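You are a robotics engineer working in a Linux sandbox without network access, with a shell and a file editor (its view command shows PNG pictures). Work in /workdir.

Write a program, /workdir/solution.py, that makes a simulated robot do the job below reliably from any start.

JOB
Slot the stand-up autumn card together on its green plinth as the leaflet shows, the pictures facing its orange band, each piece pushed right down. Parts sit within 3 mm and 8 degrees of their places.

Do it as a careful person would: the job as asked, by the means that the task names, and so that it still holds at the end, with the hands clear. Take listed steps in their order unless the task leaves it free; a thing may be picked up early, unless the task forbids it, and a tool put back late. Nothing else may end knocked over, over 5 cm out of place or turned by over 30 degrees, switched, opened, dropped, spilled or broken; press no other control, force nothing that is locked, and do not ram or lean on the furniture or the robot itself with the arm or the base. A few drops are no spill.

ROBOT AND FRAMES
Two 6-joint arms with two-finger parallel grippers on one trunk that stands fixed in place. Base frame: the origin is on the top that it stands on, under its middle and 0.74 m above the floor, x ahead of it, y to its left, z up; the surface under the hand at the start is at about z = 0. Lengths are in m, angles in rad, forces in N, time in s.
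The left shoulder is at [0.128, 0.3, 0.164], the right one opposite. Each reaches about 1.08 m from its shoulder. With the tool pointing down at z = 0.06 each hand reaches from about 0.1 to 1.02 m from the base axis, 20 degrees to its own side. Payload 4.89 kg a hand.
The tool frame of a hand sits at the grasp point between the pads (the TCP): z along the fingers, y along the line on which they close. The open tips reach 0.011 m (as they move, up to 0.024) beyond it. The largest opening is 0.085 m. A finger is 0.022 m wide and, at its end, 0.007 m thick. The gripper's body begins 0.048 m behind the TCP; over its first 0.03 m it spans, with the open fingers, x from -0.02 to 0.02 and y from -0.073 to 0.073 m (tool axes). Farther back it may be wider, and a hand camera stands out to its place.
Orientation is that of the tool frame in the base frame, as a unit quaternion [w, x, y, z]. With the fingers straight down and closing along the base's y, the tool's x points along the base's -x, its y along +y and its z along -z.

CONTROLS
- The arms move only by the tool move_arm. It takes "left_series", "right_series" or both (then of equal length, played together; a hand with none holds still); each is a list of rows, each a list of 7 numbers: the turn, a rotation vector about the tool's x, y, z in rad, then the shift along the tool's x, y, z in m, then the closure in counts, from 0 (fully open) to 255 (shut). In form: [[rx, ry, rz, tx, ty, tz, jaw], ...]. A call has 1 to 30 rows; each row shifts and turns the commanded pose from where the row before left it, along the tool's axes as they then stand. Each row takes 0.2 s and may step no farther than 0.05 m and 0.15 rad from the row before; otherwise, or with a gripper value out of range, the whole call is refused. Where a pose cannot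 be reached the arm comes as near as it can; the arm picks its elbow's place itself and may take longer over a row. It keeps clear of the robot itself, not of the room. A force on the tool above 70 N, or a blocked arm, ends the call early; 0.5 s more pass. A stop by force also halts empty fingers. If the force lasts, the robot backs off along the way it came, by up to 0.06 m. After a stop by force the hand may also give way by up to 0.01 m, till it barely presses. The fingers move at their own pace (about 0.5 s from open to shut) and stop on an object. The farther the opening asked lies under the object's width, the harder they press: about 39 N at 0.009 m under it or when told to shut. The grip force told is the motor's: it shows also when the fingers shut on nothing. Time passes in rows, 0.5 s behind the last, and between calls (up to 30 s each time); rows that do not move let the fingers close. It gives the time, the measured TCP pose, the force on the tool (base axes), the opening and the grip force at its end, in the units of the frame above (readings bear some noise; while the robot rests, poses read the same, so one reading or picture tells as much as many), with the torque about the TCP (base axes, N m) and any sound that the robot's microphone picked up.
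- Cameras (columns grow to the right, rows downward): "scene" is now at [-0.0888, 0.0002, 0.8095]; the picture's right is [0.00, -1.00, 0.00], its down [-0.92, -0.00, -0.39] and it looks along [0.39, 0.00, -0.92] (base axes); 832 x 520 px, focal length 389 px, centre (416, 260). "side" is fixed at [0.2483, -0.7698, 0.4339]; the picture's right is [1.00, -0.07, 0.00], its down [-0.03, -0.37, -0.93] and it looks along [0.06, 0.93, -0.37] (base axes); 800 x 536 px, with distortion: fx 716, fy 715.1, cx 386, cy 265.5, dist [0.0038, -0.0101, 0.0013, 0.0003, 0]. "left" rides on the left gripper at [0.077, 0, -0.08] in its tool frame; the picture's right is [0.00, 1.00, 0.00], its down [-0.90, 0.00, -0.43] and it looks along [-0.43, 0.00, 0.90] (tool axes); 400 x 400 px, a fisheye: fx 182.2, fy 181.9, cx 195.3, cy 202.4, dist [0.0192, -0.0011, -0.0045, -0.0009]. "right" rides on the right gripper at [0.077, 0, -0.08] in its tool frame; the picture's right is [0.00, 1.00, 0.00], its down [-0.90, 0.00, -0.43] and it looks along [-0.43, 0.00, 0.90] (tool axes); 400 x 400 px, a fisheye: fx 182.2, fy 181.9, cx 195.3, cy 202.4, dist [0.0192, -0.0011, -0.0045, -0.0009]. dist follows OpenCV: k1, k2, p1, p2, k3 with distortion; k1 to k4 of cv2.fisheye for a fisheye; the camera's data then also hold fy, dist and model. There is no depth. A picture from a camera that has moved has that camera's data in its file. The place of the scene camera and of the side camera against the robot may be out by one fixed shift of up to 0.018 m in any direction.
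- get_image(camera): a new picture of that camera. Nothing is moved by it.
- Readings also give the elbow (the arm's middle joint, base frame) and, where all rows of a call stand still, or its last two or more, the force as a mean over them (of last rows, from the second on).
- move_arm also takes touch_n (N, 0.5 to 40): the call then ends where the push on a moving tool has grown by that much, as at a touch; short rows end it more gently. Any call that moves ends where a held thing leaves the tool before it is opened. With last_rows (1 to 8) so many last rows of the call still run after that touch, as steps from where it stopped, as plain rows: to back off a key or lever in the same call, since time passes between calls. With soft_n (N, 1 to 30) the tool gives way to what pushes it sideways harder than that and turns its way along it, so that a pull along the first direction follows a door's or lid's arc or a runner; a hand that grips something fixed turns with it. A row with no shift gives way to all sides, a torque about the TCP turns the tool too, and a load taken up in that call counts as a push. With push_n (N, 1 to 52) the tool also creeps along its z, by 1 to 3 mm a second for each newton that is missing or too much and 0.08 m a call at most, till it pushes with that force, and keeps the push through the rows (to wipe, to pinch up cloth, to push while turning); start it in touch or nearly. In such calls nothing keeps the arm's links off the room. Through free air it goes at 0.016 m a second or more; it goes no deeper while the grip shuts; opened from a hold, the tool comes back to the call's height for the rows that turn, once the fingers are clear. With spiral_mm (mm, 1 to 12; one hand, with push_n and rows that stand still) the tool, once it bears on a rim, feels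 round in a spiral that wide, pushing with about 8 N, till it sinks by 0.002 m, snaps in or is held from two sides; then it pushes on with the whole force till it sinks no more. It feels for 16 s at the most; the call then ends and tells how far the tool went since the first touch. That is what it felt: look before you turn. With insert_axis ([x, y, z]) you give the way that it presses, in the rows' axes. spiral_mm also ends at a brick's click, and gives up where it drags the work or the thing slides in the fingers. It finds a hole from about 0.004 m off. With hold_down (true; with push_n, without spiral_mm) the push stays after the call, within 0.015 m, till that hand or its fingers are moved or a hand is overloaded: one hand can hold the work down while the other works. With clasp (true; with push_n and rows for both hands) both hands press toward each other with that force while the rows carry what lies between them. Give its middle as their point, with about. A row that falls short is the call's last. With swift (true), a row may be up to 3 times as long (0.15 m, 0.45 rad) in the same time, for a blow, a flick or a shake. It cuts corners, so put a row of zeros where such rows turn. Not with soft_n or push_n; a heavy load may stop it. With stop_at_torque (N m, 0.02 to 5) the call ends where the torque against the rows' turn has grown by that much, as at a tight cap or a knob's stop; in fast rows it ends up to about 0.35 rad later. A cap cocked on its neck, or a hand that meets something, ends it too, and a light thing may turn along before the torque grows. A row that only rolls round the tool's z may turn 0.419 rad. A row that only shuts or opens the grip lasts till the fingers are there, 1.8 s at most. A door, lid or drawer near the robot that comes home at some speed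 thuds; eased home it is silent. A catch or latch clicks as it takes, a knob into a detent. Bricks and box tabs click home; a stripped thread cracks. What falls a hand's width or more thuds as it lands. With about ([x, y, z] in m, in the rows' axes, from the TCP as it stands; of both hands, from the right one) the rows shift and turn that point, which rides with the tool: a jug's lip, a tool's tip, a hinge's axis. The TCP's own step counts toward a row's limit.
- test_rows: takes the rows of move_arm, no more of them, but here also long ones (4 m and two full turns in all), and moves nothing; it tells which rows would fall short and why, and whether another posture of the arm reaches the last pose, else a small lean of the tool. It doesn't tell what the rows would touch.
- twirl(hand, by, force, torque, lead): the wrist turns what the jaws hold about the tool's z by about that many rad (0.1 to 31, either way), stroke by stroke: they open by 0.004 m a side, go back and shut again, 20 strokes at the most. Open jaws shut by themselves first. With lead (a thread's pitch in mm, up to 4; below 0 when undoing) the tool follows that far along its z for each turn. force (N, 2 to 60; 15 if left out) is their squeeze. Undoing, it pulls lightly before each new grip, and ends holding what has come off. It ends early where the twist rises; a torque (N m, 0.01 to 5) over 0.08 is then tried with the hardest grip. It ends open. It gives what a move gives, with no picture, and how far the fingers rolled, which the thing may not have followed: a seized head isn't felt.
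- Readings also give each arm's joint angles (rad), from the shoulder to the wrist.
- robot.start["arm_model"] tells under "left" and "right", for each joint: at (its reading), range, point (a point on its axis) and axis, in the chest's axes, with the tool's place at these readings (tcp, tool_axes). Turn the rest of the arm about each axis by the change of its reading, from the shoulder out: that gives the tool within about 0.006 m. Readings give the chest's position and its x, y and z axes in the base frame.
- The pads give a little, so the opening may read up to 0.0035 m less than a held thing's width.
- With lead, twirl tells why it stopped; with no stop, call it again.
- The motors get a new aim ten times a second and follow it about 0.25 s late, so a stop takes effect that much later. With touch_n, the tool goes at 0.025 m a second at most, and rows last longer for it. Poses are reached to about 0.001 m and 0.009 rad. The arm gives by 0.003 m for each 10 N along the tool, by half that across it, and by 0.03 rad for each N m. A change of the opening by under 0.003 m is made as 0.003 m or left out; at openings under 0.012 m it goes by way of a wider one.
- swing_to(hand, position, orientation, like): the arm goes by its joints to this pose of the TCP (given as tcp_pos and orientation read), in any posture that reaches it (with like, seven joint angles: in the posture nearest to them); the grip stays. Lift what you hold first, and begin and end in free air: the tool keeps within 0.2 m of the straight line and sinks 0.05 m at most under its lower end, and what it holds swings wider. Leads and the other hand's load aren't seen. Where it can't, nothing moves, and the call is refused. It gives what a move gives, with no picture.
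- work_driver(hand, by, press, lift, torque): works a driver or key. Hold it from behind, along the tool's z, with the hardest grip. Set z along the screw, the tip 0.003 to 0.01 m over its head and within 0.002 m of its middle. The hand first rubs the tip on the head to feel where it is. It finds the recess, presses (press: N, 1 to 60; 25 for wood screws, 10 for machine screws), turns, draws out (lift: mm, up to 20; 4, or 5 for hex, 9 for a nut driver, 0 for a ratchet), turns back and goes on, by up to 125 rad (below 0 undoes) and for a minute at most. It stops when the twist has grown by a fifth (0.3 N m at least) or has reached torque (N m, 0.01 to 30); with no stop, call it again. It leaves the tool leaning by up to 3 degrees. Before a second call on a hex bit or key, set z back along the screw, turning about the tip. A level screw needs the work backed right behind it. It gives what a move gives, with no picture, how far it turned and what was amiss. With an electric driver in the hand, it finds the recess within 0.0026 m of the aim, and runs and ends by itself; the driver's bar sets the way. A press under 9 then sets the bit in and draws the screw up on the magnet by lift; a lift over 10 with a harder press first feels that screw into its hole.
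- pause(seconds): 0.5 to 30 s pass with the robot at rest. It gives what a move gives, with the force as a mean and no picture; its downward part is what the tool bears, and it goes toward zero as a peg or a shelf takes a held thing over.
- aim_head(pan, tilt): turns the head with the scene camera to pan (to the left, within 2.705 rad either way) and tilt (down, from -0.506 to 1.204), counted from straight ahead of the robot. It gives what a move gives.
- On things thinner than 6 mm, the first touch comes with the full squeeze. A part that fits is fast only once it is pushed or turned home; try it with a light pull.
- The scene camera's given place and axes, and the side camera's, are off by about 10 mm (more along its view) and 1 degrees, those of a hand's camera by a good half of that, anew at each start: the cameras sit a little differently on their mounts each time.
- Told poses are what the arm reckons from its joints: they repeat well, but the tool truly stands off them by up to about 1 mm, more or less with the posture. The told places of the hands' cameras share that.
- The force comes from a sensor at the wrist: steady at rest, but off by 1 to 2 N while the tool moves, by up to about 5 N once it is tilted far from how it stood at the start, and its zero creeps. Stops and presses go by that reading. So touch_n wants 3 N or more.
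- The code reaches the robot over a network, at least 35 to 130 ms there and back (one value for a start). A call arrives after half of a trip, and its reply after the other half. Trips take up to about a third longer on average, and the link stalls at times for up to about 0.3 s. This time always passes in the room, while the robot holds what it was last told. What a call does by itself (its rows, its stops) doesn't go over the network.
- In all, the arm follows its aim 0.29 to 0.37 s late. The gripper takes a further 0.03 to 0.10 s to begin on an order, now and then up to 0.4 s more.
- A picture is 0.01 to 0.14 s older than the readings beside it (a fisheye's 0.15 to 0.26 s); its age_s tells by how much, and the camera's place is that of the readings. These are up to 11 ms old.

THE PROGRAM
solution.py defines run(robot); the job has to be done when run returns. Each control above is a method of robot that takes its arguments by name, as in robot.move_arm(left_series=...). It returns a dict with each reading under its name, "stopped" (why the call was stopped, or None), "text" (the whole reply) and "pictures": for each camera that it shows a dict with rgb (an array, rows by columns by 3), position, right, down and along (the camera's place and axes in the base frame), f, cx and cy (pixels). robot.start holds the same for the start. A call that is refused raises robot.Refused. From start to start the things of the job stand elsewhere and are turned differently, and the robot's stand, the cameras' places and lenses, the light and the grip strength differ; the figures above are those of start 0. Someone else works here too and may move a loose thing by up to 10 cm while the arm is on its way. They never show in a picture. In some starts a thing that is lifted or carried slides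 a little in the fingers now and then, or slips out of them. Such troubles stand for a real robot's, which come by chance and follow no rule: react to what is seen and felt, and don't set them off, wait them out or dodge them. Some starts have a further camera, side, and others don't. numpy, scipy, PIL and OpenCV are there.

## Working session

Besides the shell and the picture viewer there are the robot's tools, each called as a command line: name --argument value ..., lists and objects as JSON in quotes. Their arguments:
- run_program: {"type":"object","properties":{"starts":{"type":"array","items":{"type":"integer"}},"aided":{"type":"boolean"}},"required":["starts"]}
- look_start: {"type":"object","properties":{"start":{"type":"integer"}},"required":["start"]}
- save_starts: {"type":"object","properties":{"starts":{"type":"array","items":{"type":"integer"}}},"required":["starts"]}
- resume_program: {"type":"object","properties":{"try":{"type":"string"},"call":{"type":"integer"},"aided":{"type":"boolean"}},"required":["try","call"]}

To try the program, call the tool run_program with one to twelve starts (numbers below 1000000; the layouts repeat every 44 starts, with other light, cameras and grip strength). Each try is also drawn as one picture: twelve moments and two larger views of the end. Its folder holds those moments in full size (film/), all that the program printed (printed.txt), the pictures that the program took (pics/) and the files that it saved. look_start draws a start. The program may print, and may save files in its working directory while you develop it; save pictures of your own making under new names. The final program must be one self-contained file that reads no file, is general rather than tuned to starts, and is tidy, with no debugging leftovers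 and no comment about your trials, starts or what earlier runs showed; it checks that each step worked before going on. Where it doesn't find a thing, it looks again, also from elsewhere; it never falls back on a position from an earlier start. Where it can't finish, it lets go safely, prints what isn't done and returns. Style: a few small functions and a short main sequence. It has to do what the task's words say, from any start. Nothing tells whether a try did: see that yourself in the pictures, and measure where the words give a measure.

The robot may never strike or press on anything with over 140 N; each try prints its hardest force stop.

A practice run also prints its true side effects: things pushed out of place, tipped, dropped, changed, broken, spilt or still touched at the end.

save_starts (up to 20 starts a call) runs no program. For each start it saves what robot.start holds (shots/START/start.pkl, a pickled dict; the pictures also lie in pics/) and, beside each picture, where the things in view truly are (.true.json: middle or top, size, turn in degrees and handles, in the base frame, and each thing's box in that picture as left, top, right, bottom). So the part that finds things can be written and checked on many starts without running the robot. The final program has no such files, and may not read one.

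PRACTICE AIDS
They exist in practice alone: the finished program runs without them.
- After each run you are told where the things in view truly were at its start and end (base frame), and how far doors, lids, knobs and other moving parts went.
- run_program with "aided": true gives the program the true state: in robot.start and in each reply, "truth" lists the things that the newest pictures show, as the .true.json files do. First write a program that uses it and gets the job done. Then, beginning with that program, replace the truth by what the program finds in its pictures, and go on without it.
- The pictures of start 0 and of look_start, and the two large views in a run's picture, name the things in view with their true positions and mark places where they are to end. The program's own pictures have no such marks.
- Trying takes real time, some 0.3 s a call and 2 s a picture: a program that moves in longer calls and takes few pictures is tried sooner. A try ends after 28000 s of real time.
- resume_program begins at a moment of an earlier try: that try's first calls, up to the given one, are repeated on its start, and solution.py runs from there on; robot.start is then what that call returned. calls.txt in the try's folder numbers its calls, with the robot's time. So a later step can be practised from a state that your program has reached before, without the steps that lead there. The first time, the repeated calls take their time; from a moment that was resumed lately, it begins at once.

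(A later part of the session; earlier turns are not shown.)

```bash
cd /workdir/work; wc -l src/*.py *.py; cat src/a_geo.py src/b_kit.py src/c_kin.py
```

```text
    66 src/a_geo.py
    98 src/b_kit.py
    96 src/c_kin.py
   206 src/d_arm.py
   233 src/e_see.py
   143 src/f_find.py
    35 src/g_plan.py
   173 src/h_fit.py
    18 aid.py
    33 base.py
     5 build.py
    27 cal1.py
    36 cal2.py
    19 cam.py
     8 common.py
    21 exp1.py
    32 exp2.py
    38 exp3.py
    34 exp4.py
    22 exp5.py
    24 exp6.py
    39 exp7.py
    41 exp8.py
    28 fake.py
    61 feas.py
    41 fit.py
    28 kin.py
     3 lib.py
    15 montage.py
    24 off.py
    21 probe.py
    24 run1.py
    19 sil.py
    25 smoke.py
    60 spy.py
    13 t1.py
    22 t10.py
     5 t2.py
    17 t3.py
    25 t4.py
    36 t5.py
    25 t6.py
    15 t7.py
    19 t8.py
    15 t9.py
    26 x1.py
  2014 total
"""Slots the stand-up autumn card together on its plinth, in the order of the leaflet."""
import functools
import itertools

import cv2
import numpy as np
from scipy.ndimage import gaussian_filter1d
from scipy.optimize import least_squares
from scipy.spatial.distance import cdist
from scipy.spatial.transform import Rotation

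X, Y, Z = np.eye(3)


class Trouble(Exception):
    """A step did not work."""


# ---------------------------------------------------------------- poses (4 x 4 matrices)

def frame(at=(0, 0, 0), turn=(0, 0, 0)):
    pose = np.eye(4)
    pose[:3, :3] = Rotation.from_rotvec(turn).as_matrix()
    pose[:3, 3] = at
    return pose


def axes_frame(at, x, z):
    pose = np.eye(4)
    pose[:3] = np.stack([x, np.cross(z, x), z, at], 1)
    return pose


def moved(pose, shift):
    return frame(shift) @ pose


def apply(pose, points):
    return np.asarray(points) @ pose[:3, :3].T + pose[:3, 3]


def between(a, b):
    """Turn and shift that lead from pose a to pose b, in the axes of a."""
    step = np.linalg.inv(a) @ b
    return Rotation.from_matrix(step[:3, :3]).as_rotvec(), step[:3, 3]


def distance(a, b):
    """How far apart two poses are, a turn counted at 0.1 m from its axis."""
    turn, shift = between(a, b)
    return np.hypot(np.linalg.norm(shift), 0.1 * np.linalg.norm(turn))


def line_to(a, b, stride=0.04):
    turn, shift = between(a, b)
    count = int(max(np.linalg.norm(shift) / stride, np.linalg.norm(turn) / 0.14)) + 1
    return [a @ frame(shift * t, turn * t) for t in np.arange(1, count + 1) / count]


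def unit(v):
    return v / (np.linalg.norm(v, axis=-1, keepdims=True) + 1e-12)


def pointing_down(at, yaw=0.0, pitch=0.0):
    return frame(at, yaw * Z) @ frame(turn=(np.pi + pitch) * Y)



# ---------------------------------------------------------------- the kit
# Boards and pieces have x to the right, y to the back and z up, seen from their front.

THICK, SEAT, GROOVE, GRID = 0.003, 0.004, 0.005, 0.005


def outline(right, left=None):
    """A closed outline (m) from its right and left side, each given from below as x, z, x, z ... (mm)."""
    right, left = (np.reshape(side, (-1, 2)) / 1000 for side in (right, left or right))
    return np.vstack([right, left[::-1] * [-1, 1]])


FOOT = [9, 0, 11, 3, 11, 10, 14, 10, 14, 17.7]
OUTLINES = {
    "acorn": outline(FOOT + [7.7, 17.7, 11.2, 23.7, 12.6, 31, 11.7, 38, 6, 43, 2.5, 44.5, 0.5, 48],
                     FOOT + [10.8, 17.7, 12.6, 23.7, 12.8, 31, 10.7, 37.5, 5, 43.5, 2, 45]),
    "pumpkin": outline(FOOT + [19, 21.5, 22.3, 27.5, 22.9, 33, 21, 39.5, 16.5, 44, 10, 46, 4, 46, 4, 52.5]),
    "toadstool": outline(FOOT + [6.5, 17.7, 6.5, 30.2, 19.6, 30.2, 19.4, 34, 17.3, 41, 13, 47, 7, 50.8, 2, 52]),
    "birch": outline(FOOT + [4, 17.7, 4, 29, 17.4, 31.7, 23.5, 36.6, 24.7, 41.2, 21, 43, 24, 47, 24, 52, 20, 54, 22, 61,
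                             22, 64.3, 17, 64.3, 17, 69.6, 14.2, 73.6, 12.7, 79.5, 10.5, 82, 3.7, 77.5],
                     FOOT + [4, 17.7, 4, 28, 7.7, 28.7, 14, 35.6, 21, 46.3, 24.7, 58, 23, 61.3, 15.2, 59, 15.6, 72,
                             13.7, 73.4, 9, 71.5, 7, 78.5]),
    "maple": outline(FOOT + [4, 17.7, 4, 29.7, 8.2, 28.8, 17, 30.7, 21, 34, 20.6, 38.2, 24.8, 41.3, 28.3, 51.3, 21, 56.4,
                             21, 62.5, 18, 66.4, 16, 76, 14, 77.3, 1, 75],
                     FOOT + [4, 17.7, 4, 32, 6, 34.4, 13, 34.5, 20.7, 37.4, 24.8, 43.6, 25.2, 48.6, 28.3, 58, 22.3, 59.6,
                             20.7, 67.4, 17, 69.3, 12, 74.7, 3.3, 70]),
    "beech": outline(FOOT + [4, 17.7, 4, 35.8, 11, 41.3, 16.3, 49, 17.8, 58, 16, 68.4, 11.2, 75.5, 4, 84],
                     FOOT + [4, 17.7, 4, 28.5, 6, 28.5, 13.4, 41, 17.3, 52, 17.8, 59, 16, 67.4, 11.4, 74]),
    "backdrop": outline([48, 0, 50, 3, 50, 10, 95, 10, 95, 95, 83.7, 95, 81.7, 92, 81.7, 60, 78.3, 60, 78.3, 92, 76.3, 95]),
    "tree": outline([0, 50.6, 1.7, 50.6, 1.7, 3, 3.7, 0, 25, 0, 25, 90, 6, 110, -3, 116],
                    [1.7, 50.6, 1.7, 3, 3.7, 0, 36, 0, 36, 116, 27.7, 116, 25.7, 113, 25.7, 102, 22.3, 102, 22.3, 113,
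                     20.3, 116]),
    "banner": outline([76.3, 0, 78.3, 3, 78.3, 12, 81.7, 12, 81.7, 3, 83.7, 0, 98, 0, 93, 15, 98, 30]),
}

# Mean colours as log(red / green), log(green / blue). The backs are plain, but for the trees'.
PLAIN = (0.12, 0.18)
TINTS = {"acorn": (0.33, 0.47), "pumpkin": (0.5, 0.6), "toadstool": (0.57, 0.16), "birch": (0.22, 1.15),
         "maple": (0.68, 0.2), "beech": (-0.16, 0.7), "backdrop": (0.27, 0.43), "tree": (0.12, 0.58), "banner": (0.15, 0.14)}

# The leaflet's steps: piece, its place on the plinth, its turn there, and the height at which its foot meets its slot.
STEPS = [("acorn", (-0.072, -0.047, SEAT), 0, 0.014), ("acorn", (0.072, -0.047, SEAT), 0, 0.014),
         ("pumpkin", (-0.026, -0.047, SEAT), 0, 0.014), ("toadstool", (0.026, -0.047, SEAT), 0, 0.014),
         ("birch", (-0.055, -0.01, SEAT), 0, 0.014), ("maple", (0, -0.01, SEAT), 0, 0.014),
         ("beech", (0.055, -0.01, SEAT), 0, 0.014), ("backdrop", (0, 0.043, SEAT), 0, 0.014),
         ("tree", (-0.08, 0.043, 0.014), np.pi / 2, 0.099), ("tree", (0.08, 0.043, 0.014), np.pi / 2, 0.099),
         ("banner", (0, 0.019, 0.104), 0, 0.13)]


class Board:
    """The plinth or a holder: a flat block with slots (x, y, length) along its x."""

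    def __init__(self, name, size, top, slots):
        self.name, self.size, self.top, self.slots = name, np.array(size), top, slots
        self.pose, self.searched, self.facing = None, name == "plinth", 0.0
        self.corners = np.array([(x * size[0] / 2, y * size[1] / 2, 0) for x in (-1, 1) for y in (-1, 1)])


class Piece:
    """A cut-out; its origin is at its foot. It stands on a board, at a place in that board's frame."""

    def __init__(self, name, goal, turn, entry):
        self.name, self.goal, self.entry = name, frame(goal, turn * Z), entry
        self.outline = OUTLINES[name]
        self.height = self.outline[:, 1].max()
        self.board = self.place = None
        low, high = self.outline.min(0) + 0.004, self.outline.max(0) - 0.004
        xs, zs = (np.linspace(a, b, int((b - a) / 0.012) + 2) for a, b in zip(low, high))
        self.balls = np.array([(x, 0, z, 0.005) for x in xs for z in zs if self.inside(x, z) > -0.003])
        self.face = np.array([(x, 0, z) for x in np.arange(-0.1, 0.1, GRID) for z in np.arange(0, 0.12, GRID)
                              if self.inside(x, z) > 0.0025])
        self.tints = TINTS[name], TINTS[name] if name == "tree" else PLAIN
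        sides = zip(self.outline, np.roll(self.outline, -1, 0) - self.outline)
        self.rim = np.array([(x, 0, z, *unit(np.insert(side, 1, 0))) for corner, side in sides
                             for count in [round(np.linalg.norm(side) / 0.003)] for k in range(count)
                             for x, z in [corner + side * (k + 0.5) / count]])

    def inside(self, x, z):
        """How far the point lies within the outline."""
        return cv2.pointPolygonTest(self.outline.astype(np.float32) * 1000, (x * 1000, z * 1000), True) / 1000

    @property
    def pose(self):
        return self.board.pose @ self.place

    @property
    def sunk(self):
        """Up to what height the board hides it."""
        return self.board.top - self.place[2, 3] + 0.001


def make_boards():
    slots = [(0, 0.043, 0.1006)] + [(x, y, 0.0226) for _, (x, y, _), _, _ in STEPS[:7]]
    return [Board("plinth", (0.21, 0.14), 0.014, slots),
            Board("small holder", (0.156, 0.184), 0.015, [(0, y, 0.146) for y in (-0.07, 0, 0.07)]),
            Board("large holder", (0.23, 0.224), 0.015, [(0, y, 0.22) for y in (-0.09, -0.03, 0.03, 0.09)])]

# ---------------------------------------------------------------- the robot's body

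SHOULDER = np.array([0.06, -0.42, 0.164])
UPPER, FORE, OFFSET, WRIST, HAND = 0.425, 0.392, 0.134, 0.1, 0.242
JOINT_LOW = np.array([-2.9, -1.6, 0.25, -1.1, 0.3, -3.02])
JOINT_HIGH = np.array([2.9, 1.9, 2.82, 4.7, 2.85, 3.02])
MIRROR = {"left": np.array([1, -1, 1]), "right": np.array([1, 1, 1])}
TIP = 0.024
LENS = axes_frame([0.077, 0, -0.08], Y, np.array([-0.4305, 0, 0.9026]))


def joints_for(side, pose):
    """Joint angles that reach the pose with the elbow up, or None."""
    x, z, at = (pose[:3, i] * MIRROR[side] for i in (0, 2, 3))
    wrist = at - HAND * z - SHOULDER
    radius = np.hypot(*wrist[:2])
    if radius <= OFFSET:
        return None
    pan = np.arctan2(wrist[1], wrist[0]) - np.arcsin(OFFSET / radius)
    out, across = np.array([[np.cos(pan), np.sin(pan), 0], [-np.sin(pan), np.cos(pan), 0]])
    link = unit(np.cross(z, across))
    u, v = (wrist - WRIST * link) @ out, (wrist - WRIST * link)[2]
    bend = (u * u + v * v - UPPER ** 2 - FORE ** 2) / (2 * UPPER * FORE)
    if abs(bend) > 1:
        return None
    elbow = np.arccos(bend)
    lift = np.arctan2(u, v) - np.arctan2(FORE * np.sin(elbow), UPPER + FORE * bend)
    return np.array([pan, lift, elbow, lift + elbow + np.arctan2(link[2], link @ out),
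                     np.arccos(z @ across), np.arctan2(np.cross(x, link) @ z, -link @ x)])


def rod(a, b, radius, count):
    """A rod as a row of balls (x, y, z, radius)."""
    return np.c_[np.linspace(a, b, count), np.full(count, radius)]


def arm_balls():
    """Balls round shoulder, upper arm, elbow, forearm and wrist, as weights of the arm's six directions."""
    up, across, upper, fore, link, ahead = np.eye(6)
    elbow = UPPER * upper
    first = elbow + FORE * fore
    second = first + OFFSET * across
    third = second + WRIST * link
    return np.vstack([rod(-0.13 * up, 0.02 * up, 0.065, 4), rod(0.05 * across, 0.155 * across, 0.062, 4),
                      rod(0.138 * across + 0.05 * upper, elbow + 0.138 * across, 0.052, 10),
                      rod(elbow + 0.02 * across, elbow + 0.15 * across, 0.06, 4),
                      rod(elbow + 0.06 * fore, first, 0.042, 9), rod(first - 0.015 * across, second, 0.042, 5),
                      rod(second - 0.01 * link, third, 0.042, 4),
                      rod(third - 0.02 * ahead, third + 0.12 * ahead, 0.042, 5)])


ARM_BALLS, ROOT, FOREARM_END = arm_balls(), 18, 31


def posture(side, q):
    """The tool's pose and the balls round the arm at these joint angles."""
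    out, across = np.array([[np.cos(q[0]), np.sin(q[0]), 0], [-np.sin(q[0]), np.cos(q[0]), 0]])
    upper, fore, link, normal = (np.sin(a) * out + np.cos(a) * Z for a in
                                 (q[1], q[1] + q[2], q[1] + q[2] - q[3] + np.pi / 2, q[1] + q[2] - q[3] + np.pi))
    z = np.cos(q[4]) * across + np.sin(q[4]) * normal
    x = -np.cos(q[5]) * link - np.sin(q[5]) * (np.cos(q[4]) * normal - np.sin(q[4]) * across)
    at = SHOULDER + UPPER * upper + FORE * fore + OFFSET * across + WRIST * link + HAND * z
    centres = SHOULDER + ARM_BALLS[:, :6] @ [Z, across, upper, fore, link, z]
    return axes_frame(*(v * MIRROR[side] for v in (at, x, z))), np.c_[centres * MIRROR[side], ARM_BALLS[:, 6]]


def tip_reach(opening):
    """How far the fingertips stand beyond the tool point at this opening."""
    return TIP - 0.013 * (opening / 0.085) ** 2.5


@functools.cache
def hand_balls(opening):
    """Balls round the gripper and its camera, in the tool frame."""
    half, tip = opening / 2, tip_reach(opening)
    finger = [(x, half + y, tip - z, r) for x in (-0.006, 0.006)
              for y, z, r in ((0.003, 0.005, 0.005), (0.005, 0.016, 0.007), (0.008, 0.03, 0.009))]
    finger += [(0, half + 0.013, tip - 0.046, 0.016), (0, 0.032 + half * 0.55, tip - 0.063, 0.016),
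               (0, 0.04 + half * 0.3, -0.065, 0.02)]
    body = [(0, 0, -0.09, 0.042), (0.05, 0, -0.11, 0.02), (0.082, 0, -0.092, 0.025)]
    return np.vstack([finger, np.array(finger) * [1, -1, 1, 1], body])


def carry_balls(pose, balls):
    return np.c_[apply(pose, balls[:, :3]), balls[:, 3]]


def gap(a, b):
    return (cdist(a[:, :3], b[:, :3]) - a[:, 3:] - b[:, 3]).min() if len(a) and len(b) else np.inf


MAST = np.vstack([rod([0, 0, 0], [0, 0, 0.05], 0.05, 2), rod([-0.1, 0, 0.1], [0.055, 0, 0.1], 0.028, 7),
                  rod([-0.01, 0, 0.12], [-0.15, 0, 0.74], 0.022, 24),
                  rod([-0.11, -0.05, 0.81], [-0.11, 0.05, 0.81], 0.06, 3)])
```

```bash
cd /workdir/work; cat src/d_arm.py src/e_see.py
```

```text
# ---------------------------------------------------------------- moving

WIDE, AJAR, SHUT = 0.085, 0.024, 0.0
OTHER = {"left": "right", "right": "left"}


class Arm:
    """One arm with its last readings, its camera's mount, the piece it holds and its pose on that piece."""

    def __init__(self, robot, side):
        self.robot, self.side, self.reading = robot, side, robot.start
        self.opening, self.piece, self.hold = WIDE, None, None
        self.mount, self.calibrated = np.eye(4), False

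    def read(self, key):
        return np.array(self.reading[f"{self.side}_{key}"])

    @property
    def pose(self):
        return frame(self.read("tcp_pos"), Rotation.from_quat(self.read("orientation")[[1, 2, 3, 0]]).as_rotvec())

    @property
    def load(self):
        return carry_balls(np.linalg.inv(self.hold), self.piece.balls) if self.piece else np.empty((0, 4))

    def rows(self, poses):
        jaw = int(round(255 * (1 - self.opening / WIDE)))
        return [[*map(float, np.concatenate(step)), jaw] for step in map(between, [self.pose] + poses, poses)]

    def play(self, poses, **how):
        """Runs through the poses. Returns why the arm stopped early, or None."""
        rows = self.rows(poses)
        for first in range(0, len(rows), 30):
            self.reading = self.robot.move_arm(**{f"{self.side}_series": rows[first:first + 30]}, **how)
            if self.reading["stopped"]:
                return self.reading["stopped"]
        return None

    def follow(self, poses):
        """Runs through the poses, which have to be free."""
        stopped = self.play(poses)
        if stopped or distance(self.pose, poses[-1]) > 0.008:
            raise Trouble(f"the {self.side} arm did not arrive: {stopped or 'out of reach'}")

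    def go(self, pose, stride=0.04):
        self.follow(line_to(self.pose, pose, stride))

    def feel(self, pose, force=4, stride=0.002):
        """Goes toward the pose till it touches something. Returns whether it did."""
        return self.play(line_to(self.pose, pose, stride), touch_n=force) is not None

    def grip(self, opening):
        self.opening = opening
        self.play([self.pose] * 2)

    def reaches(self, poses):
        return "every row is in reach" in self.robot.test_rows(**{f"{self.side}_series": self.rows(poses)})["text"]


class Bench:
    """The robot and what it knows of the kit."""

    def __init__(self, robot):
        self.arms = {side: Arm(robot, side) for side in OTHER}
        self.boards = make_boards()
        self.plinth, *self.holders = self.boards
        self.pieces = [Piece(*step) for step in STEPS]

    @property
    def far_side(self):
        """The leaflet stands no nearer than this."""
        return max([0.37] + [board.pose[0] @ [*corner, 1] for board in self.boards if board.pose is not None
                             for corner in board.corners]) + 0.01

    def standing(self, but=None):
        """Balls round the standing pieces. The far half of a holder counts as full until it has been searched."""
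        balls = [carry_balls(piece.pose, piece.balls) for piece in self.pieces if piece.board and piece is not but]
        for holder in self.holders:
            if holder.pose is not None and not holder.searched:
                tops = apply(holder.pose, [(t * length, y, 0.115) for _, y, length in holder.slots
                                           for t in np.linspace(-0.4, 0.4, 12)])
                balls += [(*top, 0.005) for top in tops if top[0] > holder.pose[0, 3]]
        return np.vstack([np.empty((0, 4))] + balls)


class Stance:
    """An arm with its tool at a pose: the joint angles, and balls round arm, hand and load."""

    def __init__(self, side, pose, opening=AJAR, *load):
        self.q, self.balls = joints_for(side, pose), np.empty((0, 4))
        if self.q is not None:
            self.balls = np.vstack([posture(side, self.q)[1],
                                    carry_balls(pose, np.vstack([hand_balls(opening), *load]))])

    def leeway(self, bench, things, floor=0.016):
        """Spare room to the joints' ends, the robot, the things, the boards and the leaflet behind them."""
        if self.q is None:
            return -1.0
        x, _, z, radius = self.balls[FOREARM_END:].T
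        behind = np.maximum((bench.far_side - x) * 0.89 + z * 0.45, np.minimum(z - 0.28, 0.63 - x))
        return min(0.3 * np.minimum(self.q - JOINT_LOW, JOINT_HIGH - self.q).min(),
                   gap(self.balls[FOREARM_END:], self.balls[:ROOT]) - 0.036, gap(self.balls, MAST) - 0.01,
                   gap(self.balls, things) - 0.004, (z - radius).min() - floor, (behind - radius).min())


def resting_pose(side, bearing):
    at = np.array([SHOULDER[0] + 0.33 * np.cos(bearing), SHOULDER[1] + 0.33 * np.sin(bearing), 0.38])
    return pointing_down(at * MIRROR[side], bearing * MIRROR[side][1] + np.pi / 2)


BEARINGS = (0.2, -0.3, 0.6, -0.9, -1.5, -2.1)
RESTING = {side: [Stance(side, resting_pose(side, bearing), WIDE) for bearing in BEARINGS] for side in OTHER}


def sweep_room(arm, stances, things):
    """Spare room of the shoulder, which swings low over the table, on its way to these stances."""
    pans = [joints_for(arm.side, arm.pose)[0]] + [stance.q[0] for stance in stances]
    balls = [(*(SHOULDER + reach * np.array([-np.sin(pan), np.cos(pan), 0])) * MIRROR[arm.side], 0.062)
             for pan in np.arange(min(pans), max(pans) + 0.04, 0.08) for reach in (0.12, 0.155)]
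    return gap(np.array(balls), things) - 0.004


def best_rest(bench, arm, stances, things):
    """Where the other arm is out of the way of these stances: the spare room and its pose."""
    other, balls = bench.arms[OTHER[arm.side]], np.vstack([stance.balls for stance in stances])
    rests = sorted(zip(RESTING[other.side], BEARINGS),
                   key=lambda rest: distance(other.pose, resting_pose(other.side, rest[1])) > 0.02)
    best = (-np.inf, None)
    for stance, bearing in rests:
        room = min(gap(balls, stance.balls) - 0.05, sweep_room(other, [stance], things), 0.005)
        if room > best[0]:
            best = (room, resting_pose(other.side, bearing))
        if room == 0.005:
            break
    return best


def room_for(bench, arm, stances, things):
    """The least spare room at these stances, up to 5 mm."""
    room = min(stance.leeway(bench, things) for stance in stances)
    if room < -0.03:
        return room
    return min(room, sweep_room(arm, stances, things), best_rest(bench, arm, stances, things)[0])


def is_free(bench, arm, pose):
    return room_for(bench, arm, [Stance(arm.side, pose, arm.opening, arm.load)], bench.standing()) > 0.002


def make_room(bench, arm, poses):
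    """Sends the other arm to a resting pose that leaves these poses free."""
    other = bench.arms[OTHER[arm.side]]
    rest = best_rest(bench, arm, [Stance(arm.side, pose, arm.opening) for pose in poses], bench.standing())[1]
    if distance(other.pose, rest) > 0.02:
        travel(bench, other, rest)


def swing(side, a, b):
    """Poses from a to b with all joints turning evenly."""
    qa, qb = joints_for(side, a), joints_for(side, b)
    for count in itertools.count(max(1, int(np.abs(qb - qa).max() / 0.14))):
        poses = [posture(side, q)[0] for q in np.linspace(qa, qb, count + 1)]
        if all(len(line_to(p, q, 0.045)) == 1 for p, q in zip(poses, poses[1:])):
            return poses[1:]


def routes(arm, goal):
    """Ways to the goal as lists of legs: up, across and down, at growing heights and by way of a resting pose."""
    for via, height in itertools.product((None, BEARINGS[0]), (0, 0.2, 0.26, 0.32, 0.38)):
        a, b = (moved(p, max(0, height - p[2, 3]) * Z) for p in (arm.pose, goal))
        if all(joints_for(arm.side, p) is not None for p in (a, b)):
            stops = [a, b] if via is None else [a, resting_pose(arm.side, via), b]
            across = [p for pair in zip(stops, stops[1:]) for p in swing(arm.side, *pair)]
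            yield line_to(arm.pose, a), across, line_to(b, goal)


def travel(bench, arm, goal):
    """Takes the arm to the goal on the lowest way that is clear."""
    other = bench.arms[OTHER[arm.side]]
    rival, things = Stance(other.side, other.pose, other.opening, other.load).balls, bench.standing()

    def room(pose, margin):
        stance = Stance(arm.side, pose, arm.opening, arm.load)
        return min(stance.leeway(bench, things), gap(stance.balls, rival) - 0.05,
                   gap(stance.balls[FOREARM_END:], things) - margin)

    needed = min(room(arm.pose, 0), room(goal, 0), 0.002) - 0.002
    best, most = None, -np.inf
    for legs in routes(arm, goal):
        spare = min(room(pose, margin) for leg, margin in zip(legs, (0, 0.015, 0)) for pose in leg)
        if spare > most:
            best, most = legs, spare
        if spare >= needed:
            break
    if most < max(needed - 0.012, -0.1):
        raise Trouble(f"no clear way for the {arm.side} arm")
    for leg in best:
        if len(leg) > 1 or distance(arm.pose, leg[-1]) > 0.003:
            arm.follow(leg)


def view_pose(at, yaw):
    """The pose of a hand that points down and has its camera at this point."""
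    return pointing_down(at, yaw) @ frame(-LENS[:3, 3])


# ---------------------------------------------------------------- seeing

class View:
    """A picture from a hand's camera, with the pose that the tool had."""

    def __init__(self, arm, picture):
        self.arm, self.lens, self.tool = arm, picture, frame(arm.read("tcp_pos"))
        self.tool[:3, :3] = np.stack([picture[key] for key in ("right", "down", "along")], 1) @ LENS[:3, :3].T
        self.hand = carry_balls(self.tool, np.vstack([hand_balls(arm.opening), arm.load]))
        self.hand = self.hand[np.linalg.norm(self.hand[:, :3] - self.pose[:3, 3], axis=1) > 0.05]
        self.shade = np.log(picture["rgb"].astype(np.float32) + 25)
        self.slopes = [cv2.Sobel(self.shade, -1, *order, scale=1 / 8) for order in ((1, 0), (0, 1))]

    @property
    def pose(self):
        return self.tool @ LENS @ self.arm.mount

    def pixels(self, points):
        pose, lens = self.pose, self.lens
        local = (points - pose[:3, 3]) @ pose[:3, :3]
        angle = np.arctan2(np.linalg.norm(local[..., :2], axis=-1, keepdims=True), local[..., 2:])
        radius = angle * np.polyval([*lens["dist"][::-1], 1], angle ** 2)
        return unit(local[..., :2]) * radius * [lens["f"], lens["fy"]] + [lens["cx"], lens["cy"]]

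    def sample(self, pixels, image=None):
        pixels = pixels.astype(np.float32)
        return cv2.remap(self.shade if image is None else image, pixels, None, cv2.INTER_CUBIC,
                         borderMode=cv2.BORDER_REPLICATE)

    def depths(self, things=()):
        """For each pixel, how far off the nearest ball of the hand and the things is; 0 outside the lens's circle."""
        height, width = self.shade.shape[:2]
        depths = cv2.circle(np.zeros((height, width), np.float32), (width // 2, height // 2), int(0.48 * height), 9, -1)
        balls = np.vstack([self.hand, *things])
        away, pixels = np.linalg.norm(balls[:, :3] - self.pose[:3, 3], axis=1), self.pixels(balls[:, :3])
        for k in np.argsort(-away):
            radius = (balls[k, 3] + 0.002) / away[k] * self.lens["f"]
            cv2.circle(depths, np.round(pixels[k]).astype(int), round(radius), float(away[k]), -1)
        return depths

    def sees(self, points, depths):
        """Which of these rows of points are in the picture with nothing before them."""
        nearest = cv2.remap(depths, self.pixels(points).astype(np.float32), None, cv2.INTER_NEAREST)
        return np.linalg.norm(points - self.pose[:3, 3], axis=-1) < nearest - 0.002


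def look(arm):
    arm.reading = arm.robot.pause(seconds=0.5)
    return View(arm, arm.robot.get_image(camera=arm.side)["pictures"][arm.side])


EDGE, FALL, DARK, LIGHT = range(4)


def board_marks(board, eye):
    """Rows of point, direction and kind along a board's slots and rims, for a camera at eye in its frame."""
    marks = []
    for x, y, length in board.slots:
        marks += [(x + t, y, board.top, *X, DARK) for t in np.linspace(-1, 1, int(length / 0.006) + 1) * (length / 2 - 0.004)]
        marks += [(x + end * length / 2, y, board.top, *-end * Y, FALL) for end in (-1, 1)] * 2
    for out, along in ((X, Y), (Y, -X), (-X, -Y), (-Y, X)):
        reach, half = np.abs([out[:2], along[:2]]) @ board.size / 2
        marks += [(*(out * reach + along * t + board.top * Z), *along, FALL if eye @ out > reach + 0.03 else EDGE)
                  for t in np.arange(0.005 - half, half, 0.007)]
    return np.array(marks)


def mark_pixels(view, pose, marks):
    """Where the marks fall in the picture, and the direction across each."""
    pixels = view.pixels(apply(pose, marks[:, :3]))
    along = unit(view.pixels(apply(pose, marks[:, :3] + 0.001 * marks[:, 3:6])) - pixels)
    return pixels, np.stack([-along[:, 1], along[:, 0]], 1)


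def trace(view, pose, marks, reach):
    """Searches across each mark, reach pixels far. Returns the pixels found, the directions and their contrast."""
    pixels, across = mark_pixels(view, pose, marks)
    steps = np.arange(-reach - 5, reach + 5.1, 0.25)
    slope = gaussian_filter1d(view.sample(pixels[:, None] + steps[:, None] * across[:, None]), 2, axis=1, order=1) * 4
    rise, index = slope.mean(2), np.arange(len(steps))
    half = 0.0017 * view.lens["f"] / np.linalg.norm(apply(pose, marks[:, :3]) - view.pose[:3, 3], axis=1)
    half = np.round(4 * np.clip(half, 1, 4)).astype(int)[:, None]
    before, after = (np.take_along_axis(rise, np.clip(index + side * half, 0, len(steps) - 1), 1) for side in (-1, 1))
    band = (after - before) / 2 - 0.2 * np.abs(after + before)
    scores = np.choose(marks[:, 6:].astype(int), [np.linalg.norm(slope, axis=2) / np.sqrt(3), -rise, band, -band])
    best = np.where(np.abs(steps) <= reach, scores, -1).argmax(1)
    low, top, high = (scores[np.arange(len(marks)), best + k] for k in (-1, 0, 1))
    offset = steps[best] + 0.25 * np.clip((high - low) / np.maximum(2 * (2 * top - low - high), 1e-6), -0.5, 0.5)
    return pixels + offset[:, None] * across, across, np.where(top >= np.maximum(low, high), top, 0)


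def fit(sights, pose_of, start, spread, reaches):
    """Adjusts values, expected within a spread, till the marks of each (view, marks) lie on what the view shows.

    pose_of(values, view) places the marks. Returns the values and the share of marks that were met in each view."""
    values, spread = np.array(start, float), np.array(spread)
    for reach in reaches:
        found = [trace(view, pose_of(values, view), marks, reach) for view, marks in sights]

        def misses(values):
            return [np.where(contrast > 0.025, np.sum(
                (view.pixels(apply(pose_of(values, view), marks[:, :3])) - pixels) * across, 1), 9)
                for (view, marks), (pixels, across, contrast) in zip(sights, found)]

        values = least_squares(lambda v: np.concatenate([*misses(v), 0.3 * (v - start) / spread]), values,
                               loss="cauchy", f_scale=reach / 5, x_scale=spread, max_nfev=12).x
    return values, [np.mean(np.abs(miss) < 0.6) for miss in misses(values)]


def on_table(values, view=None):
    return frame((values[0], values[1], 0), values[2] * Z)


def table_values(pose):
    return pose[0, 3], pose[1, 3], np.arctan2(pose[1, 0], pose[0, 0])


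def board_sight(view, board, pose, things):
    marks = board_marks(board, apply(np.linalg.inv(pose), view.pose[:3, 3]))
    return view, marks[view.sees(apply(pose, marks[None, :, :3]), view.depths([things]))[0]]


def fit_board(view, board, pose, things, reaches=(4, 2, 1.5)):
    """The board's pose near a guess, and the share of its marks that the picture bears out."""
    sight = board_sight(view, board, pose, things)
    if len(sight[1]) < 30:
        return pose, 0.0
    values, (share,) = fit([sight], on_table, table_values(pose), (0.02, 0.02, 0.2), reaches)
    return on_table(values), share


def fit_mount(views, board, pose, things, reaches):
    """Like fit_board, with the camera's error on its mount unknown too. Returns pose, error and shares."""
    def seeming(values, view):
        return view.pose @ np.linalg.inv(view.pose @ frame(values[3:6], values[6:])) @ on_table(values)

    sights = [board_sight(view, board, pose, things) for view in views]
    if min(len(marks) for _, marks in sights) < 30:
        return pose, np.eye(4), [0.0]
    values, shares = fit(sights, seeming, [*table_values(pose), *np.zeros(6)], [0.03, 0.03, 0.3] + [0.006] * 3 + [0.012] * 3,
                         reaches)
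    return on_table(values), frame(values[3:6], values[6:]), shares


CELL, CELLS = 0.002, 340


def from_above(view, height, cell=CELL):
    """The picture laid out on a level plane under the camera, and which of its cells are in view."""
    side = (np.arange(CELLS) - CELLS // 2) * cell
    points = np.dstack([*np.meshgrid(side + view.pose[0, 3], side + view.pose[1, 3]), np.full((CELLS, CELLS), height)])
    return view.sample(view.pixels(points)), view.sees(points, view.depths())


def likeness(board, maps, flip):
    """For each cell, how well the board matches if it lies there along the rows."""
    def part(name, x, y, width, height):
        mean = cv2.blur(maps[name], (max(1, round(width / CELL)), max(1, round(height / CELL))))
        return np.roll(mean, (-round(flip * y / CELL), -round(flip * x / CELL)), (0, 1))

    width, depth = board.size
    slots = [part("line", x, y, length, 0) for x, y, length in board.slots]
    rims = [part("row", 0, side * depth / 2, width, 0) + part("column", side * width / 2, 0, 0, depth) for side in (-1, 1)]
    colour = part("green" if board.name == "plinth" else "wood", 0, 0, width, depth)
    return (np.mean(slots, 0) + np.sum(rims, 0) / 4 + colour) / 3


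def spot_boards(view, boards):
    """Where in the picture each board matches best: a list of (likeness, pose)."""
    flat, valid = from_above(view, 0.015)
    red, green, blue = cv2.split(flat)
    layers = np.dstack([flat, valid * ((green > red) & (green > blue + 0.12)),
                        valid * ((red > green + 0.12) & (green > blue + 0.05)), valid]).astype(np.float32)
    best = [(0.0, None)] * len(boards)
    for yaw in np.radians(np.arange(0, 180, 2)):
        turn = cv2.getRotationMatrix2D((CELLS // 2, CELLS // 2), np.degrees(yaw), 1)
        shade, (green, wood, valid) = cv2.warpAffine(flat, turn, (CELLS, CELLS), borderMode=cv2.BORDER_REPLICATE), \
            cv2.split(cv2.warpAffine(layers[..., 3:], turn, (CELLS, CELLS)))
        maps = {"green": green, "wood": wood}
        for name, axis, along in (("row", 0, (7, 1)), ("column", 1, (1, 7))):
            smooth = cv2.blur(shade, along)
            step = functools.reduce(np.maximum, cv2.split(np.abs(np.roll(smooth, 1, axis) - np.roll(smooth, -1, axis))))
            maps[name] = cv2.dilate(np.minimum(step / 0.3, 1) * valid, np.ones(along) [:3, :3])
        grey = cv2.blur(shade[..., 1], (5, 1))
        dip = np.minimum(np.roll(grey, 2, 0), np.roll(grey, -2, 0)) - grey
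        maps["line"] = cv2.dilate(np.clip(dip / 0.25, 0, 1) * valid, np.ones((3, 1)))
        for k, board in enumerate(boards):
            for flip in (1, -1) if board.name == "plinth" else (1,):
                _, score, _, cell = cv2.minMaxLoc(likeness(board, maps, flip))
                if score > best[k][0]:
                    pose = on_table((*view.pose[:2, 3], yaw)) @ frame((*(np.array(cell) - CELLS // 2) * CELL, 0))
                    best[k] = (score, pose @ frame(turn=(flip < 0) * np.pi * Z))
    return best


def rim_match(view, piece, poses, depths, foot):
    """For each pose of the piece, how much of its silhouette and white cut edge shows."""
    rim = piece.rim[piece.rim[:, 2] > foot]
    turn, at = np.swapaxes(poses[:, :3, :3], 1, 2), poses[:, None, :3, 3]
    eye, outward = (view.pose[:3, 3] - at) @ poses[:, :3, :3], np.cross(Y, rim[:, 3:])
    points = rim[:, :3] @ turn + at
    pixels = view.pixels(points)
    along, thick = (view.pixels(points + way @ turn) - pixels for way in (0.003 * rim[:, 3:], THICK / 2 * Y[None]))
    length = np.minimum(np.linalg.norm(along, axis=-1), 1.5) * view.sees(points, depths)
    along, cut_seen = unit(along), np.sum((eye - rim[:, :3]) * outward, -1) > 0
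    across = along[..., ::-1] * [-1, 1]
    silhouette = pixels + thick * np.sign(eye[..., 1:2]) * np.where(cut_seen, -1, 1)[..., None]
    slopes = np.stack([view.sample(silhouette, slope) for slope in view.slopes], -1)
    steep, slanted = (np.linalg.norm(np.sum(slopes * way[..., None, :], -1), axis=-1) for way in (across, along))
    aside = across * (np.abs(np.sum(thick * across, -1, keepdims=True)) + 1.4)
    left, middle, right = (view.sample(pixels + side * aside)[..., 2] for side in (-1, 0, 1))
    lit = cut_seen & ((outward @ turn)[..., 2] > 0.3)
    contrast = np.where(lit, middle - np.maximum(left, right), steep - 0.7 * slanted)
    return np.sum(length * (np.tanh(np.maximum(contrast, 0) / 0.1) - 0.3), -1)


def face_match(view, piece, poses, depths, foot):
    """For each pose of the piece, how well the colour of its face agrees."""
    points = piece.face[piece.face[:, 2] > foot] @ np.swapaxes(poses[:, :3, :3], 1, 2) + poses[:, None, :3, 3]
    seen, eye = view.sees(points, depths), view.pose[:3, 3] - points.mean(1)
    tint = np.sum(-np.diff(view.sample(view.pixels(points))) * seen[..., None], 1) / (seen.sum(1)[:, None] + 1e-9)
    slant = np.sum(unit(eye) * poses[:, :3, 1], 1)
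    wrong = np.linalg.norm(tint - np.where(slant[:, None] < 0, *piece.tints), axis=1)
    size = np.sqrt(seen.sum(1) * np.maximum(np.abs(slant) - 0.15, 0)) * GRID * view.lens["f"] / np.linalg.norm(eye, axis=1)
    return size * (0.6 - np.minimum(wrong * 3, 1.2))


def match(sights, piece, places, foot=-1.0):
    """How well the piece matches at each place, over sights: (view, frame of the places, depths)."""
    return np.mean([sum(kind(view, piece, base @ places, depths, foot) for kind in (rim_match, face_match))
                    for view, base, depths in sights], 0)
```

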